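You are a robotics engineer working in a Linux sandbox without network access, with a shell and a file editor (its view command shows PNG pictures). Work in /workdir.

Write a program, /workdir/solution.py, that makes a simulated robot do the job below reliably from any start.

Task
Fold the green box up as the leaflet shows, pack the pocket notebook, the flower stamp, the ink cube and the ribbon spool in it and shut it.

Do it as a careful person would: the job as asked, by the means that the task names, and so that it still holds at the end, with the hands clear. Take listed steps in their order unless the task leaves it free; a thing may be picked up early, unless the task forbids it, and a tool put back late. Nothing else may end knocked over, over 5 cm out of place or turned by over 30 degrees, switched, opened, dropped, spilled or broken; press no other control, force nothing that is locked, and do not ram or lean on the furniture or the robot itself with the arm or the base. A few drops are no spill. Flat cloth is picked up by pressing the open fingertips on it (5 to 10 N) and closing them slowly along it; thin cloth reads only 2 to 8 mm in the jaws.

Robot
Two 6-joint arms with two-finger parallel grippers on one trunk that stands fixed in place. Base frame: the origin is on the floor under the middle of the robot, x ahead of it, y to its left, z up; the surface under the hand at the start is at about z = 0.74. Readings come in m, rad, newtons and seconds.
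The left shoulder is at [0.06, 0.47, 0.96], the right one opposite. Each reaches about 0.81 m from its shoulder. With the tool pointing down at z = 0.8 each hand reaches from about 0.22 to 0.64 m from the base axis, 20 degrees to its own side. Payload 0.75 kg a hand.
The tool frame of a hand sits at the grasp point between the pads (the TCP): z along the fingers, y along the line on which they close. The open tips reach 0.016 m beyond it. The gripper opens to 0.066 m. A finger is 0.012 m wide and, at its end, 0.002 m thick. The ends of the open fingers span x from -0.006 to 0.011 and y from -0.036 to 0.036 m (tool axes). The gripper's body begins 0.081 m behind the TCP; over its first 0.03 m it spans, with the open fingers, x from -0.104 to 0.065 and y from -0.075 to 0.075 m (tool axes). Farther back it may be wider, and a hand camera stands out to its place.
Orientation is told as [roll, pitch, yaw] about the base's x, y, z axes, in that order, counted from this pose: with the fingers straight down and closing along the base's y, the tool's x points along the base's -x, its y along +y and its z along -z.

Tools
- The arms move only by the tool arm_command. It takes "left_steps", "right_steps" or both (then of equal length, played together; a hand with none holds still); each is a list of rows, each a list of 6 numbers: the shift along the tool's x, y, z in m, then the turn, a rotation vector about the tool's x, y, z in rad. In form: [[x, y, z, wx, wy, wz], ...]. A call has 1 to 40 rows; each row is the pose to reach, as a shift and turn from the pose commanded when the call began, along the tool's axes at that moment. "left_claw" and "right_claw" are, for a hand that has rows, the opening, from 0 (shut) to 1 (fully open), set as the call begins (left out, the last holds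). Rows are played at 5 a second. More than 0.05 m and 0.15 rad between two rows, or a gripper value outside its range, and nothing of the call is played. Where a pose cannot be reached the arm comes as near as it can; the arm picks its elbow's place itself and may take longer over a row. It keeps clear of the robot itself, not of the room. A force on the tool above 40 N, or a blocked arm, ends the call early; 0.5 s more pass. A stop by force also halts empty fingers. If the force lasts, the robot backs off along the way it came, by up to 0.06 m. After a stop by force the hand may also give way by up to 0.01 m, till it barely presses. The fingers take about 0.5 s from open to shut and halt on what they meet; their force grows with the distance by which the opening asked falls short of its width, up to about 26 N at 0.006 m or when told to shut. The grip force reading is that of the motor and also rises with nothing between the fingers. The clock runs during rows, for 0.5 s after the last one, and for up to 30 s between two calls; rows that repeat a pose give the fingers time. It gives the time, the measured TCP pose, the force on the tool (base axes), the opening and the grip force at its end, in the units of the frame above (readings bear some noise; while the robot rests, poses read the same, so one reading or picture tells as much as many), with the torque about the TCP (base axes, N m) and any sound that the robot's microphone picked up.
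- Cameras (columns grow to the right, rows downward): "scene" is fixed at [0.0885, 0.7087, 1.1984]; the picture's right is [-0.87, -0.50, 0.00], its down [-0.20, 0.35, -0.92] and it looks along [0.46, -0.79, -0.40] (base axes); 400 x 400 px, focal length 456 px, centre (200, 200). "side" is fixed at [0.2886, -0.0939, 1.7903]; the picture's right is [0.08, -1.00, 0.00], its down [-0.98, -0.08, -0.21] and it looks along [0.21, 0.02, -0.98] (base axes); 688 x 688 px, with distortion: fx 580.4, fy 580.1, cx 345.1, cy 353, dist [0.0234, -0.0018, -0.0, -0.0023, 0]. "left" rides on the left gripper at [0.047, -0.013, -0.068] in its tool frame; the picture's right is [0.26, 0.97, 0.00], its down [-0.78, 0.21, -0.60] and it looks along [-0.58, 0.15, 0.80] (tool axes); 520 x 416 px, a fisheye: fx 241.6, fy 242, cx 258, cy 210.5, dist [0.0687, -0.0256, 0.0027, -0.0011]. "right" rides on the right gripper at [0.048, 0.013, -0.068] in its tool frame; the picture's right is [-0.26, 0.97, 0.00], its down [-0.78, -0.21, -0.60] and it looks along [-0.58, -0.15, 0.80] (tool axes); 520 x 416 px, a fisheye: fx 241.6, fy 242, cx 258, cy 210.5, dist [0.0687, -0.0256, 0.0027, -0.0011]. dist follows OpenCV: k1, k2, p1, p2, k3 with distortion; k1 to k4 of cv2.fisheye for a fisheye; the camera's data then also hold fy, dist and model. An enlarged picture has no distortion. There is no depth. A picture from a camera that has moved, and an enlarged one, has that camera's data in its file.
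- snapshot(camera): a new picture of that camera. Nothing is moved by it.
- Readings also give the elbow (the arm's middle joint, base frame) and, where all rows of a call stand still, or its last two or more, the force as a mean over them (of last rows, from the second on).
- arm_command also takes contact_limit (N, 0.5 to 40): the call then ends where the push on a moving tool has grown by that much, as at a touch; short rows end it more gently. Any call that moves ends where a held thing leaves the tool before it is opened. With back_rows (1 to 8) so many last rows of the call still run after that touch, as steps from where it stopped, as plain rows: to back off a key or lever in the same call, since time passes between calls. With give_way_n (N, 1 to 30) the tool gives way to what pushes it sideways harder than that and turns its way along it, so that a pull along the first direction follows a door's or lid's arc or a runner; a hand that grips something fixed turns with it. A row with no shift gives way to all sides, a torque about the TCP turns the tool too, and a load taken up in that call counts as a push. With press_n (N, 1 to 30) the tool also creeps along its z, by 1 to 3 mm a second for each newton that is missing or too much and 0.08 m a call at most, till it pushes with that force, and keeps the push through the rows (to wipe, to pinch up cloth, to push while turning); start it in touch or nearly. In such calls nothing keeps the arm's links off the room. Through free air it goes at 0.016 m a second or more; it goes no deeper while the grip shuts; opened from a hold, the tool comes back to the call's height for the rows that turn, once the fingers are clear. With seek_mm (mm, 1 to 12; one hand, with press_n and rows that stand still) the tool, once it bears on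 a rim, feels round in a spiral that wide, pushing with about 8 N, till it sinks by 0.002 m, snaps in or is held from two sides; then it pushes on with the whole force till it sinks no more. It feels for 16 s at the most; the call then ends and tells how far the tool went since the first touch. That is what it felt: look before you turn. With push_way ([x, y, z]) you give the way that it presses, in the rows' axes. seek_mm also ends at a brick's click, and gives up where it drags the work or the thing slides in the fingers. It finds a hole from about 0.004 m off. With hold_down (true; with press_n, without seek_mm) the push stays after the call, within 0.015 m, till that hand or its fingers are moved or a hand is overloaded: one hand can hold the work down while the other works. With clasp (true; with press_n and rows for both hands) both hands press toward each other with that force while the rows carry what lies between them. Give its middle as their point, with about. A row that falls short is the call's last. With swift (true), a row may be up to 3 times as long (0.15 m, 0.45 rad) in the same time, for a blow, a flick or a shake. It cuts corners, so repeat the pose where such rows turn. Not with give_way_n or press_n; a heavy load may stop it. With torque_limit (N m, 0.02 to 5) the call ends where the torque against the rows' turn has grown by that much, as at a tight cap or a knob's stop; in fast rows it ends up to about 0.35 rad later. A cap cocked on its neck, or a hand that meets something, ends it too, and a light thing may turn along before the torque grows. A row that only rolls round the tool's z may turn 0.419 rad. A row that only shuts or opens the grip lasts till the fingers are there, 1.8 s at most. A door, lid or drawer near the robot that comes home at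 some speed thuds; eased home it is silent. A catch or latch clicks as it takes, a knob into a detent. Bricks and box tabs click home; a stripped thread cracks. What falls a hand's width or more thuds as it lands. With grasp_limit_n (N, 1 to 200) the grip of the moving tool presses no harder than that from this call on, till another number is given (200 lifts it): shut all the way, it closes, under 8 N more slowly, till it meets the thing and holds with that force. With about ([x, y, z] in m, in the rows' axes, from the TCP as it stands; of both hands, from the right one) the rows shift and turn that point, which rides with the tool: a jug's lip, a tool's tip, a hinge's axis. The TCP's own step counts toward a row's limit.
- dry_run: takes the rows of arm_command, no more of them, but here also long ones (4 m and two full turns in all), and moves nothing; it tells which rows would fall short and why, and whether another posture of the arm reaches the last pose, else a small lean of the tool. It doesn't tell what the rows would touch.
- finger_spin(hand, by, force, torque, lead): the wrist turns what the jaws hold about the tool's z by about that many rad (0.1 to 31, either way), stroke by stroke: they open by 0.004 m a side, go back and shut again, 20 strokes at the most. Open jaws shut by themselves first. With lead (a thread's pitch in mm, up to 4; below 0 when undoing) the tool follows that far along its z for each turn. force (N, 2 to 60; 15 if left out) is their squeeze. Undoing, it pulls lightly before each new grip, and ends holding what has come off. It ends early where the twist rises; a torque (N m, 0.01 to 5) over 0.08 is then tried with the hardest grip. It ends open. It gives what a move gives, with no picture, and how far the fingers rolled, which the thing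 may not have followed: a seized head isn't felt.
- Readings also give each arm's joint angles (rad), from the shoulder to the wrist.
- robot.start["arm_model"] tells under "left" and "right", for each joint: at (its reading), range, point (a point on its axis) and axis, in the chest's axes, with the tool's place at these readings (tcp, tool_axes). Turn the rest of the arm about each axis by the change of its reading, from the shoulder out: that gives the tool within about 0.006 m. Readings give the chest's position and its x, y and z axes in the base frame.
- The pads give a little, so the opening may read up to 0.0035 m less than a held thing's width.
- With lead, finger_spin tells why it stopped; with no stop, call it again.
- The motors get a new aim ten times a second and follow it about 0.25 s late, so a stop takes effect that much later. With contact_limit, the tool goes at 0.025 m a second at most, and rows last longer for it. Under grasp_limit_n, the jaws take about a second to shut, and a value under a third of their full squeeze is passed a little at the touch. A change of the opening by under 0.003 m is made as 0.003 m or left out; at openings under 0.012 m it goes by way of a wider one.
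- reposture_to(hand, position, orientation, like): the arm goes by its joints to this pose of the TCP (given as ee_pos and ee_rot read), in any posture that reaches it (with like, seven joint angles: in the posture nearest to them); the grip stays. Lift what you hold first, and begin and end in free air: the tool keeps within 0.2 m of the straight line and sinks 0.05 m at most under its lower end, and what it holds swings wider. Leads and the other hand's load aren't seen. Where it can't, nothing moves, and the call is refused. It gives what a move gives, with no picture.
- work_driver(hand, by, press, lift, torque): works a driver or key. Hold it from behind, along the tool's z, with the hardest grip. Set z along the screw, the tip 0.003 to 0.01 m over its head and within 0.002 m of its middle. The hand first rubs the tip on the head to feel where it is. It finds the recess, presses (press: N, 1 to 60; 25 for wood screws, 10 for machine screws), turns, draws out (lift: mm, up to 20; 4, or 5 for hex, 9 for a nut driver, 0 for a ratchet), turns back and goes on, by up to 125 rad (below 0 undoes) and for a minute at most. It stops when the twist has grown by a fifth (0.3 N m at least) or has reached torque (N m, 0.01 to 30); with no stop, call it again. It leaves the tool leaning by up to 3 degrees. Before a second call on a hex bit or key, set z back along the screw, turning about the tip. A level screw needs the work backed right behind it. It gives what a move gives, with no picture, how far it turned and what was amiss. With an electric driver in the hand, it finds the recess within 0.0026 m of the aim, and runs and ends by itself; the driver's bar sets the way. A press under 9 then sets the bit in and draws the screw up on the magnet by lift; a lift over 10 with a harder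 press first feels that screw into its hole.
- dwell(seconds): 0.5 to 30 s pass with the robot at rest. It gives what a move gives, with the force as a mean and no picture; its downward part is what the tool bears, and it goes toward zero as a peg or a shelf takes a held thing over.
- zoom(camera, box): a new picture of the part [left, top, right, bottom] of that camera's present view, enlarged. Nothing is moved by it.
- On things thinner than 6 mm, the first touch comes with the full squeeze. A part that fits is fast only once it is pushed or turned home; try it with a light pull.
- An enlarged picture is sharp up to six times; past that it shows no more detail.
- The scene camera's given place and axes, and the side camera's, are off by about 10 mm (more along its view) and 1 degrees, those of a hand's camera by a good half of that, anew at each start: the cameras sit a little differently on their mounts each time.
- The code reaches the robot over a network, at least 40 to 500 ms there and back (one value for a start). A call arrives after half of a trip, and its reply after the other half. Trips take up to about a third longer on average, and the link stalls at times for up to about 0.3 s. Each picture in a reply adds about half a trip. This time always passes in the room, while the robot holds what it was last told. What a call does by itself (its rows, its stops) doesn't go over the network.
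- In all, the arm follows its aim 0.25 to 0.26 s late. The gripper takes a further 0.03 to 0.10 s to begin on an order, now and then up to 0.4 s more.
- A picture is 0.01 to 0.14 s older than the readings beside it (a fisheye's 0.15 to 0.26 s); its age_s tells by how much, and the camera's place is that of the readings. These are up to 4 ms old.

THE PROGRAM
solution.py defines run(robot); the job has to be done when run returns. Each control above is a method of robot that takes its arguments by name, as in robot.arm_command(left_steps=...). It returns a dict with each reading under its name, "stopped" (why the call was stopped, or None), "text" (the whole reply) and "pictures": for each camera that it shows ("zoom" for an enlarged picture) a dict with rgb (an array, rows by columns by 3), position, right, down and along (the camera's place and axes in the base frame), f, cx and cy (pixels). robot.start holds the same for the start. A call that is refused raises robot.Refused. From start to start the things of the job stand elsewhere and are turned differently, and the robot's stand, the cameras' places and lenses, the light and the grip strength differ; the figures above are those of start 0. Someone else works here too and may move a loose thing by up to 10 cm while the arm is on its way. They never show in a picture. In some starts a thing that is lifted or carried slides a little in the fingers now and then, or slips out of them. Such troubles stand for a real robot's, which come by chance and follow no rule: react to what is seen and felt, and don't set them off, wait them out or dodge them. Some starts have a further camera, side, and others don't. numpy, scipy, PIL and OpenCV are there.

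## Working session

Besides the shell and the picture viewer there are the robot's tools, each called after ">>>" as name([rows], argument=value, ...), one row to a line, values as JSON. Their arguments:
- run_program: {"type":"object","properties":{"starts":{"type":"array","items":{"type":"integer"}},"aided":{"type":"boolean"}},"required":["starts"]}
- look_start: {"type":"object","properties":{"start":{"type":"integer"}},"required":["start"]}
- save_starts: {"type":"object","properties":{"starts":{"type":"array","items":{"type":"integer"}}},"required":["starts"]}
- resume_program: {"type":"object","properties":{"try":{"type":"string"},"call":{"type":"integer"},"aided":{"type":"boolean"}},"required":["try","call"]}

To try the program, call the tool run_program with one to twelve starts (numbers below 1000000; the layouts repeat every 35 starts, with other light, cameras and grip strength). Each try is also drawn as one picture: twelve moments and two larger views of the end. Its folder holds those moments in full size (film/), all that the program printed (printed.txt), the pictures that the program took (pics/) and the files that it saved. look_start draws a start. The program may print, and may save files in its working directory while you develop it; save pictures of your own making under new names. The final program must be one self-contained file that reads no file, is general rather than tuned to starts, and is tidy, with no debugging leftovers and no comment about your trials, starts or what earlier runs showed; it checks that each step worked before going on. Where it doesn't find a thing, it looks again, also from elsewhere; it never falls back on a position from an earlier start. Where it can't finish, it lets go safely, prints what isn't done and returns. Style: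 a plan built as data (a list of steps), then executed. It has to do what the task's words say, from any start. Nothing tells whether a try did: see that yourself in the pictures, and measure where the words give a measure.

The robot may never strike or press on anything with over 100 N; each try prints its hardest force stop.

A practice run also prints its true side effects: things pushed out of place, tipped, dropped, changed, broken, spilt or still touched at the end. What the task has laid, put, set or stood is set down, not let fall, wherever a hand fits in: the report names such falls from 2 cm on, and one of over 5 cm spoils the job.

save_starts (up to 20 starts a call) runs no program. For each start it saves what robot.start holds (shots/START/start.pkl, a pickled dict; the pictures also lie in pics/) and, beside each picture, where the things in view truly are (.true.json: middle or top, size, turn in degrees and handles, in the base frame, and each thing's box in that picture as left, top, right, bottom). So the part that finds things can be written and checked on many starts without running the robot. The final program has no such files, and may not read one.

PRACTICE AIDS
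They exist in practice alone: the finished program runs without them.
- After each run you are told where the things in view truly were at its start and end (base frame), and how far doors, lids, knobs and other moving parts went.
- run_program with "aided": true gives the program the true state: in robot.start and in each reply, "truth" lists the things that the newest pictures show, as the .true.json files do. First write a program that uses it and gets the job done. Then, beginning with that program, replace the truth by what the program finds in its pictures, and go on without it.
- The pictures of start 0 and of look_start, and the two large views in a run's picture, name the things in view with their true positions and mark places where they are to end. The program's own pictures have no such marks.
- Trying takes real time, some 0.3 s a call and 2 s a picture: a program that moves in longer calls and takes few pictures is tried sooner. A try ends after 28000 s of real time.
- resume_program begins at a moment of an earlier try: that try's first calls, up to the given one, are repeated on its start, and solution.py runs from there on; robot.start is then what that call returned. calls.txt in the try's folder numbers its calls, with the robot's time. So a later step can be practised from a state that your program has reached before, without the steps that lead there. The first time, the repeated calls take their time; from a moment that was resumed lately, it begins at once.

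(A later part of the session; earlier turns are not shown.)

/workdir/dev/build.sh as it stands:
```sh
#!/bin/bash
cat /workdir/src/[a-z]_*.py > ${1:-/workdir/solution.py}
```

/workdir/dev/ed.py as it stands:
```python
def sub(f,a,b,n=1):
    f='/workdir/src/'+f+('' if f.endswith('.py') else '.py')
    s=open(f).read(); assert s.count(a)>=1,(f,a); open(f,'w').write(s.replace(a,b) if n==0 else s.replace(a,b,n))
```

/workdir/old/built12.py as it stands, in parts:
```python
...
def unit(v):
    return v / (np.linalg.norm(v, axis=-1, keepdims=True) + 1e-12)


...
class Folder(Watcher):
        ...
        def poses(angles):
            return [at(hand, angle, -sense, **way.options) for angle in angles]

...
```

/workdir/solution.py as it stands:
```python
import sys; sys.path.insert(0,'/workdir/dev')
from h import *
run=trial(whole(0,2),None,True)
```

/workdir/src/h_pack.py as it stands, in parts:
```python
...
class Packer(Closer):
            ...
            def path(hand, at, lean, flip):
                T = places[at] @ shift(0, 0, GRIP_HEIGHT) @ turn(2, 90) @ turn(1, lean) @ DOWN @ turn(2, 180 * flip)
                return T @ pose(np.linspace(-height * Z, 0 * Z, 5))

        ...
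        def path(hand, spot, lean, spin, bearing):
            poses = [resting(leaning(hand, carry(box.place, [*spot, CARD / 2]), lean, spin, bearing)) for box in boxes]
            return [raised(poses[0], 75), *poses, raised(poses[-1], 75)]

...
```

```bash
cd /workdir && sed -n 1,60p src/h_pack.py | head -45; echo ...; sed -n 186,235p src/h_pack.py; echo; cat src/i_run.py
```

```text
# ---------------------------------------------------------------- moving things and the box

GRIP_HEIGHT = 6.0
CREEP = 0.2  # the share of their way by which fingertips slide on card that they drag
WALLS = ["front wall", "left side", "right side"]


def between(A, B, share, yaw):
    """Level poses on the straight way from A to B, turning by yaw."""
    share = np.asarray(share, float)
    return pose(A[:3, 3] + share[..., None] * (B - A)[:3, 3], about(2, np.radians(heading(A) + share * yaw)))


def hull_balls(name, places):
    """Small spheres on the faces of a thing in each of the places."""
    half = THINGS[name].size / 2 - 4
    points = grid(*[np.linspace(-half[i], half[i], int(half[i] / 8) + 2) for i in (0, 1)], 4).reshape(-1, 3)
    if THINGS[name].corners > 4:
        points[:, :2] *= np.minimum(1, half[0] / (np.hypot(*points[:, :2].T) + 1e-9))[:, None]
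    return points @ np.swapaxes(places[..., :3, :3], -1, -2) + places[..., None, :3, 3], np.full(len(points), 4.0)


class Packer(Closer):
    """Slides the box, and carries the things."""

    def __init__(self, robot):
        super().__init__(robot)
        self.short_slides = 0

    def gap_round(self, name, places, but=(), boxes=None):
        """The free room round a thing in each of the places."""
        balls = hull_balls(name, places)
        return np.min([block_gap(block, *balls) for block in self.obstacles(boxes) if block.name not in (name, *but)], 0)

    def swaying(self):
        """The box with its open lid as low and as high as that may stand."""
        return [self.box.folded({"back wall": sway * self.box.angle["back wall"]}) for sway in (0.8, 1.2)]

    def grips(self, name, goals, release):
        """The ways to take a thing by its sides and to put it at one of the goals, opening by release there."""
        kind, ways = THINGS[name], []
        sides = [self.things[name] @ turn(2, side) for side in range(0, 360, kind.period)]

...
        gaps = np.minimum(*[self.gap_round(name, pose(spots) @ turn(2, yaw)) for yaw in (0, 90)])
        costs = np.linalg.norm((spots[:, :2] - (390, 500 * side)) * (0.5, 1), axis=1) - 2 * np.minimum(gaps, 50)
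        free = np.flatnonzero((inset(self.table, spots) > radius + 15) & (gaps > 25))
        if not len(free):
            raise Trouble(f"there is no room to put the {name} aside")
        self.put(name, [pose(spots[i]) @ turn(2, yaw) for i in sorted(free, key=costs.item)[:3] for yaw in (0, 90)], 16)

    def drag(self, boxes):
        """Presses a hand on each end of the lying box and takes it through the places of the boxes.

        The hands press the harder the more often the box has stayed behind.
        """
        first, last, force = boxes[0].place, boxes[-1].place, min(13 + 2 * self.short_slides, 19)
        boxes = [*boxes, self.box.moved(between(first, last, 1 + CREEP, wrap(heading(last) - heading(first))))]

        def path(hand, spot, lean, spin, bearing):
            poses = [resting(leaning(hand, carry(box.place, [*spot, CARD / 2]), lean, spin, bearing)) for box in boxes]
            return [raised(poses[0], 75), *poses, raised(poses[-1], 75)]

        def on_table(ys):
            return [spot for spot in itertools.product((0, -35, 35), ys)
                    if inset(self.table, np.array([carry(box.place, [*spot, 0]) for box in boxes])).min() > 30]

        creep = 1.5 * CREEP * (inverse(first) @ last)[1, 3]
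        front = (-160 - min(creep, 0), -100, -50, 0) if self.box.angle["inner wall"] < 3 else (0, 50)
        back = (305 - 45 * (self.box.angle["lid flap"] > 3) - max(creep, 0), 205, 160)
        ways = [self.choices([hand], path, 0, [*FRONT, "lid", "lid flap"],
                             lambda spot, lean, spin, bearing: 0.006 * lean + 0.002 * np.hypot(spot[0], spot[1] - ys[0]),
                             stages=[boxes[0], *boxes, boxes[-1]], other=False,
                             spot=on_table(ys), lean=(10, 25, 40), spin=range(0, 360, 45), bearing=(0, -50, 50))[:12]
                for hand, ys in zip(self.lid_hands(), (back, front))]
        pair = max(itertools.product(*ways), key=lambda pair: sum(way.score for way in pair) + min(
            ball_gap(*[way.hand.balls(way.postures, 0) for way in pair]).min() / 15, 3))
        paths = {way.hand: path(self.choose([way]).hand, **way.options) for way in pair}
        self.park()
        for hand, poses in paths.items():
            self.approach(hand, poses[0], 0)
        self.check_box(hand)
        for hand, poses in paths.items():
            self.move(hand, raised(poses[1], 5), step=20)
            self.press(hand, poses[1], force)
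        self.move_both({hand: poses[2:-1] for hand, poses in paths.items()},
                       {hand: force * (0.8 * unit((poses[-2] - poses[1])[:3, 3]) - Z) for hand, poses in paths.items()}, hold=2)
        self.box.place = last
        for hand in paths:
            self.let_up(hand)

    def tow_ways(self, boxes):
        """The ways to clamp a standing wall and to take the box through the places of the boxes."""
        def path(hand, wall, along, lean, flip):



# ---------------------------------------------------------------- the plan

Step = namedtuple("Step", "title action arguments watch done")
FAIR, GOOD, TRIES = 0.35, 0.55, 5


def stands(name, low, high=180):
    return lambda work: low <= work.box.angle[name] <= high


def centred(work):
    """A blank that follows the hands badly may stay farther off, since each step makes its own room."""
    slack = 1 if work.short_slides < 3 else 3
    return work.box.near(next(work.stations()), 15 * slack, 0.09 * slack)


def locked(work):
    """Both tabs have clicked; if they stay silent however often the wall is rolled, its look decides."""
    angle = work.box.angle
    doubled = work.rolls >= 3 and angle["wall top"] + angle["inner wall"] > 165
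    return 83 <= angle["front wall"] <= 97 and (work.clicks >= 2 or doubled)


def packed(name):
    """A thing that has come to lie off its slot is taken again if the fingers fit round it."""
    return lambda work: work.in_box(name) and (work.off_slot(name) < 11 or Rehearsal(work).rate("pack", [name]).worst < FAIR)


def shut(work):
    angle = work.box.angle
    return angle["back wall"] + angle["lid"] > 174 and angle["lid"] > 82


def crease_steps(name, goal, low, high):
    return [Step(f"lift the {name}", "stand_up", [name], [name], stands(name, 45)),
            Step(f"fold the {name}", "lay_over", [name, goal], CARRIED[name], stands(name, low, high))]


def ear_step(side, end, goal, low, high):
    name = f"{side} {end} ear"
    return Step(f"turn in the {name}", "turn_ear", [name, goal], [f"{side} side", name], stands(name, low, high))


SURVEY = Step("find the box and the things", "survey", [], None, lambda work: work.calibrated)
LOCK = Step("lock the inner wall", "roll_front", [], FRONT_WALLS, locked)


def plan(far, near):
    """The steps after the survey. Of two like panels the one far from the robot comes first, which makes room."""
    return [
        Step("slide the blank to the middle", "centre", [], None, centred),
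        *crease_steps(f"{far} side", 94, 88, 101),
        *crease_steps(f"{near} side", 94, 88, 101),
        *[ear_step(side, "front", 85, 72, 97) for side in ("left", "right")],
        *[ear_step(side, "back", 92, 84, 100) for side in ("left", "right")],
        Step("lift the front wall", "lift_front", [], FRONT_WALLS,
             lambda work: sum(work.box.angle[name] for name in FRONT_WALLS) > 15),
        Step("raise the front wall", "raise_front", [], FRONT_WALLS, stands("front wall", 35)),
        LOCK,
        Step("fold the back wall up", "raise_back", [90], ["front wall", *LID], stands("back wall", 28)),
        Step("lay the lid back on the table", "lay_back", [], LID, lambda work: sum(map(work.box.angle.get, LID)) < 8),
        *crease_steps(f"{far} lid wing", 93, 90.5, 98),
        *crease_steps(f"{near} lid wing", 93, 90.5, 98),
        *crease_steps("lid flap", 82, 76, 86),
        Step("raise the lid again", "raise_back", [82], ["front wall", *LID], stands("back wall", 26)),
        *[Step(f"pack the {name}", "pack", [name], [], packed(name)) for name in THINGS],
        Step("shut the lid", "shut_lid", [], LID, shut),
    ]


class Rehearsal(Packer):
    """Goes through a step in thought, to learn how well it fits and which things lie in its way."""

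    def __init__(self, work, ignored=()):
        vars(self).update(copy.deepcopy({name: value for name, value in vars(work).items() if name not in ("robot", "cameras")}))
        self.worst, self.ignored, self.brushed = 1.0, set(ignored), set()
        for hand in self.hands:
            hand.goal = hand.read = self.rest(hand)

    def rate(self, action, arguments):
        try:
            getattr(self, action)(*arguments)
        except Trouble:
            self.worst = -1.0
        return self

    def play(self, postures, pushes=None, widths=None, **options):
        for hand, q in postures.items():
            balls = hand.balls(np.array(q), max(hand.width, (widths or {}).get(hand, 0)))
            self.brushed |= {name for name in self.ignored if block_gap(thing_block(name, self.things[name]), *balls).min() < 12}
            hand.goal = hand.read = q[-1]
            hand.width = (widths or {}).get(hand, hand.width)

    def in_the_way(self, name):
        self.brushed.add(name)

    def skip(self, *arguments, **options):
        return 0

    call = anchor = look = read_box = box_views = check_box = see_thing = skip

    @staticmethod
    def gripping(hand, low, high):
        return True


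class Worker(Packer):
    """Carries the plan out."""

    def stations(self):
        """Places for the box on the table and clear of the leaflet; the handiest come first."""
        def fits(place):
            return inset(self.table, carry(place, OUTLINE["base"])).min() > 5 and self.leaflet_gap(self.box.moved(place)) > 13

        side = self.box.side()
        spots = itertools.product(range(335, 490, 25), range(-200, 80, 30), (0, -12, 12, -24, 24))
        for x, y, yaw in sorted(spots, key=lambda s: abs(s[0] - 412) / 15 + abs(s[1] + 78) / 25 + abs(s[2]) / 5):
            place = shift(x, side * y, self.box.place[2, 3]) @ turn(2, 90 + side * (yaw - 90))
            yield from itertools.islice(filter(fits, (shift(-back, 0, 0) @ place for back in range(0, 25, 6))), 1)

    def loose(self):
        return [name for name in self.things if not self.in_box(name)]

    def clear(self, names):
        for name in sorted(names, key=lambda name: -abs(self.things[name][1, 3])):
            self.put_aside(name)

    def bring(self, place):
        """Slides the box to a place, after putting aside what lies in its way."""
        self.clear(Rehearsal(self, self.loose()).rate("slide", [place]).brushed)
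        self.slide(place)
        self.look()
        self.short_slides += not self.box.near(place, 15, 0.09)

    def centre(self):
        self.seek([name for name in THINGS if name not in self.things])
        self.bring(next(self.stations()))

    def make_room(self, step):
        """Moves the box and the loose things, if need be, till the hands fit well for a step.

        A thing to be packed that no grip suits at both ends of its way is first laid at a handier place.
        """
        own = [name for name in self.loose() if name in step.arguments]
        for _ in range(3):
            best = Rehearsal(self).rate(step.action, step.arguments)
            if best.worst >= FAIR:
                return
            best, others = (best.worst + 0.1, None, ()), set(self.loose()) - set(step.arguments)
            for place in [None, *itertools.islice(self.stations(), 130)]:
                trial = Rehearsal(self, others)
                if place is not None:
                    trial.assume(place)
                    trial.brink += 5
                    trial.brush_past([trial.box], others)
                trial.rate(step.action, step.arguments)
                if trial.worst > best[0] and (place is None or Rehearsal(self, self.loose()).rate("slide", [place]).worst > -1):
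                    best = trial.worst, place, trial.brushed
                if best[0] >= GOOD:
                    break
            score, place, names = best
            if score < FAIR and own and Rehearsal(self).rate("put_aside", own).worst > score:
                place, names, own = None, own, []
            if place is None and not names:
                return
            self.clear(names)
            if place is not None:
                self.bring(place)

    def let_go(self):
        """Sets down what is held, opens the jaws and draws the hands back from the work."""
        for hand in sorted(self.hands, key=lambda hand: np.linalg.norm(hand.push)):
            hand.reset(hand.read, hand.sent)
            if hand.load and hand.width > 20:
                with suppress(Trouble):
                    self.move(hand, raised(hand.at(), TABLE + GRIP_HEIGHT - hand.at()[2, 3]), step=5, contact_limit=8)
            hand.load = None
            for step in (np.eye(4), shift(0, 0, -45)) if hand.at()[2, 3] < TABLE + 190 else ():
                with suppress(Trouble):
                    self.move(hand, hand.at(hand.goal) @ step, width=min(hand.width + 7 * (hand.width > 1), OPEN), hold=2,
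                              grasp_limit_n=200)
            with suppress(Trouble):
                self.anchor(hand)
        self.park()

    def perform(self, step):
        """Tries a step till it is done; tells whether it is."""
        troubled = False
        for tries_left in range(TRIES, -1, -1):
            try:
                if troubled:
                    self.let_go()
                    if self.calibrated:
                        self.look(step.watch or [])
                        self.seek([name for name in THINGS if name not in self.things])
                troubled = False
                if step.done(self) or not tries_left:
                    break
                if step.watch is not None:
                    self.make_room(step)
                getattr(self, step.action)(*step.arguments)
                if step.watch is not None:
                    self.look(step.watch)
            except Trouble as trouble:
                print(f"While trying to {step.title}: {trouble}.")
                troubled = True
        return not troubled and step.done(self)

    def carry_out(self, steps):
        """Goes through the steps, and back to the lock if that springs open; returns those left undone."""
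        index, relapses = 0, 0
        while index < len(steps) and relapses < 3 and self.perform(steps[index]):
            index += 1
            self.tabs_home = LOCK in steps[:index] and self.box.angle["front wall"] >= 80
            if LOCK in steps[:index] and not self.tabs_home:
                print("The front wall has sprung open.")
                index, relapses = steps.index(LOCK), relapses + 1
        with suppress(Trouble):
            self.let_go()
        return steps[index:]


def run(robot):
    work = Worker(robot)
    if work.carry_out([SURVEY]):
        undone = [SURVEY, *plan("right", "left")]
    else:
        undone = work.carry_out(plan(*("right", "left")[::work.box.side()]))
    print("Not done: " + ", ".join(step.title for step in undone) if undone else "The box is folded, packed and shut.")
```

```bash
cd /workdir && python - <<'E'
import sys; sys.path.insert(0,'dev')
from ed import sub
sub('h_pack.py' if False else 'h_pack', 'min(13 + 2 * self.short_slides, 19)', 'min(9 + 2 * self.short_slides, 15)')
E
grep -n "short_slides" src/h_pack.py; cat dev/ed.py
```

```text
30:        self.short_slides = 0
198:        first, last, force = boxes[0].place, boxes[-1].place, min(9 + 2 * self.short_slides, 15)
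def sub(f,a,b,n=1):
    f='/workdir/src/'+f+('' if f.endswith('.py') else '.py')
    s=open(f).read(); assert s.count(a)>=1,(f,a); open(f,'w').write(s.replace(a,b) if n==0 else s.replace(a,b,n))
```

```bash
cd /workdir && python - <<'E'
import sys; sys.path.insert(0,'dev')
from ed import sub
sub('h_pack', 'force * (0.8 * unit((poses[-2] - poses[1])[:3, 3]) - Z) for hand', '(force - 1) * unit((poses[-2] - poses[1])[:3, 3]) - force * Z for hand')
E
dev/build.sh && python -c "import solution; print('ok')" && diff old/built12.py solution.py; cp solution.py old/built13.py; rm -rf old/src13; cp -r src old/src13; python -m pyflakes solution.py 2>&1 | head; grep -n "open(\|/workdir\|truth\|pickle\|imwrite" solution.py
```

```text
ok
1968a1969,1972
>     def __init__(self, robot):
>         super().__init__(robot)
>         self.short_slides = 0
> 
2131,2132c2135,2139
<         """Presses a hand on each end of the lying box and takes it through the places of the boxes."""
<         first, last = boxes[0].place, boxes[-1].place
---
>         """Presses a hand on each end of the lying box and takes it through the places of the boxes.
> 
>         The hands press the harder the more often the box has stayed behind.
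>         """
>         first, last, force = boxes[0].place, boxes[-1].place, min(9 + 2 * self.short_slides, 15)
2160c2167
<             self.press(hand, poses[1], 9)
---
>             self.press(hand, poses[1], force)
2162c2169
<                        {hand: 8 * unit((poses[-2] - poses[1])[:3, 3]) - 9 * Z for hand, poses in paths.items()}, hold=2)
---
>                        {hand: (force - 1) * unit((poses[-2] - poses[1])[:3, 3]) - force * Z for hand, poses in paths.items()}, hold=2)
2230a2238,2243
> def centred(work):
>     """A blank that follows the hands badly may stay farther off, since each step makes its own room."""
>     slack = 1 if work.short_slides < 3 else 3
>     return work.box.near(next(work.stations()), 15 * slack, 0.09 * slack)
> 
> 
2265c2278
<         Step("slide the blank to the middle", "centre", [], None, lambda work: work.box.near(next(work.stations()), 15, 0.09)),
---
>         Step("slide the blank to the middle", "centre", [], None, centred),
2346a2360
>         self.short_slides += not self.box.near(place, 15, 0.09)
python3.13: No module named pyflakes
```

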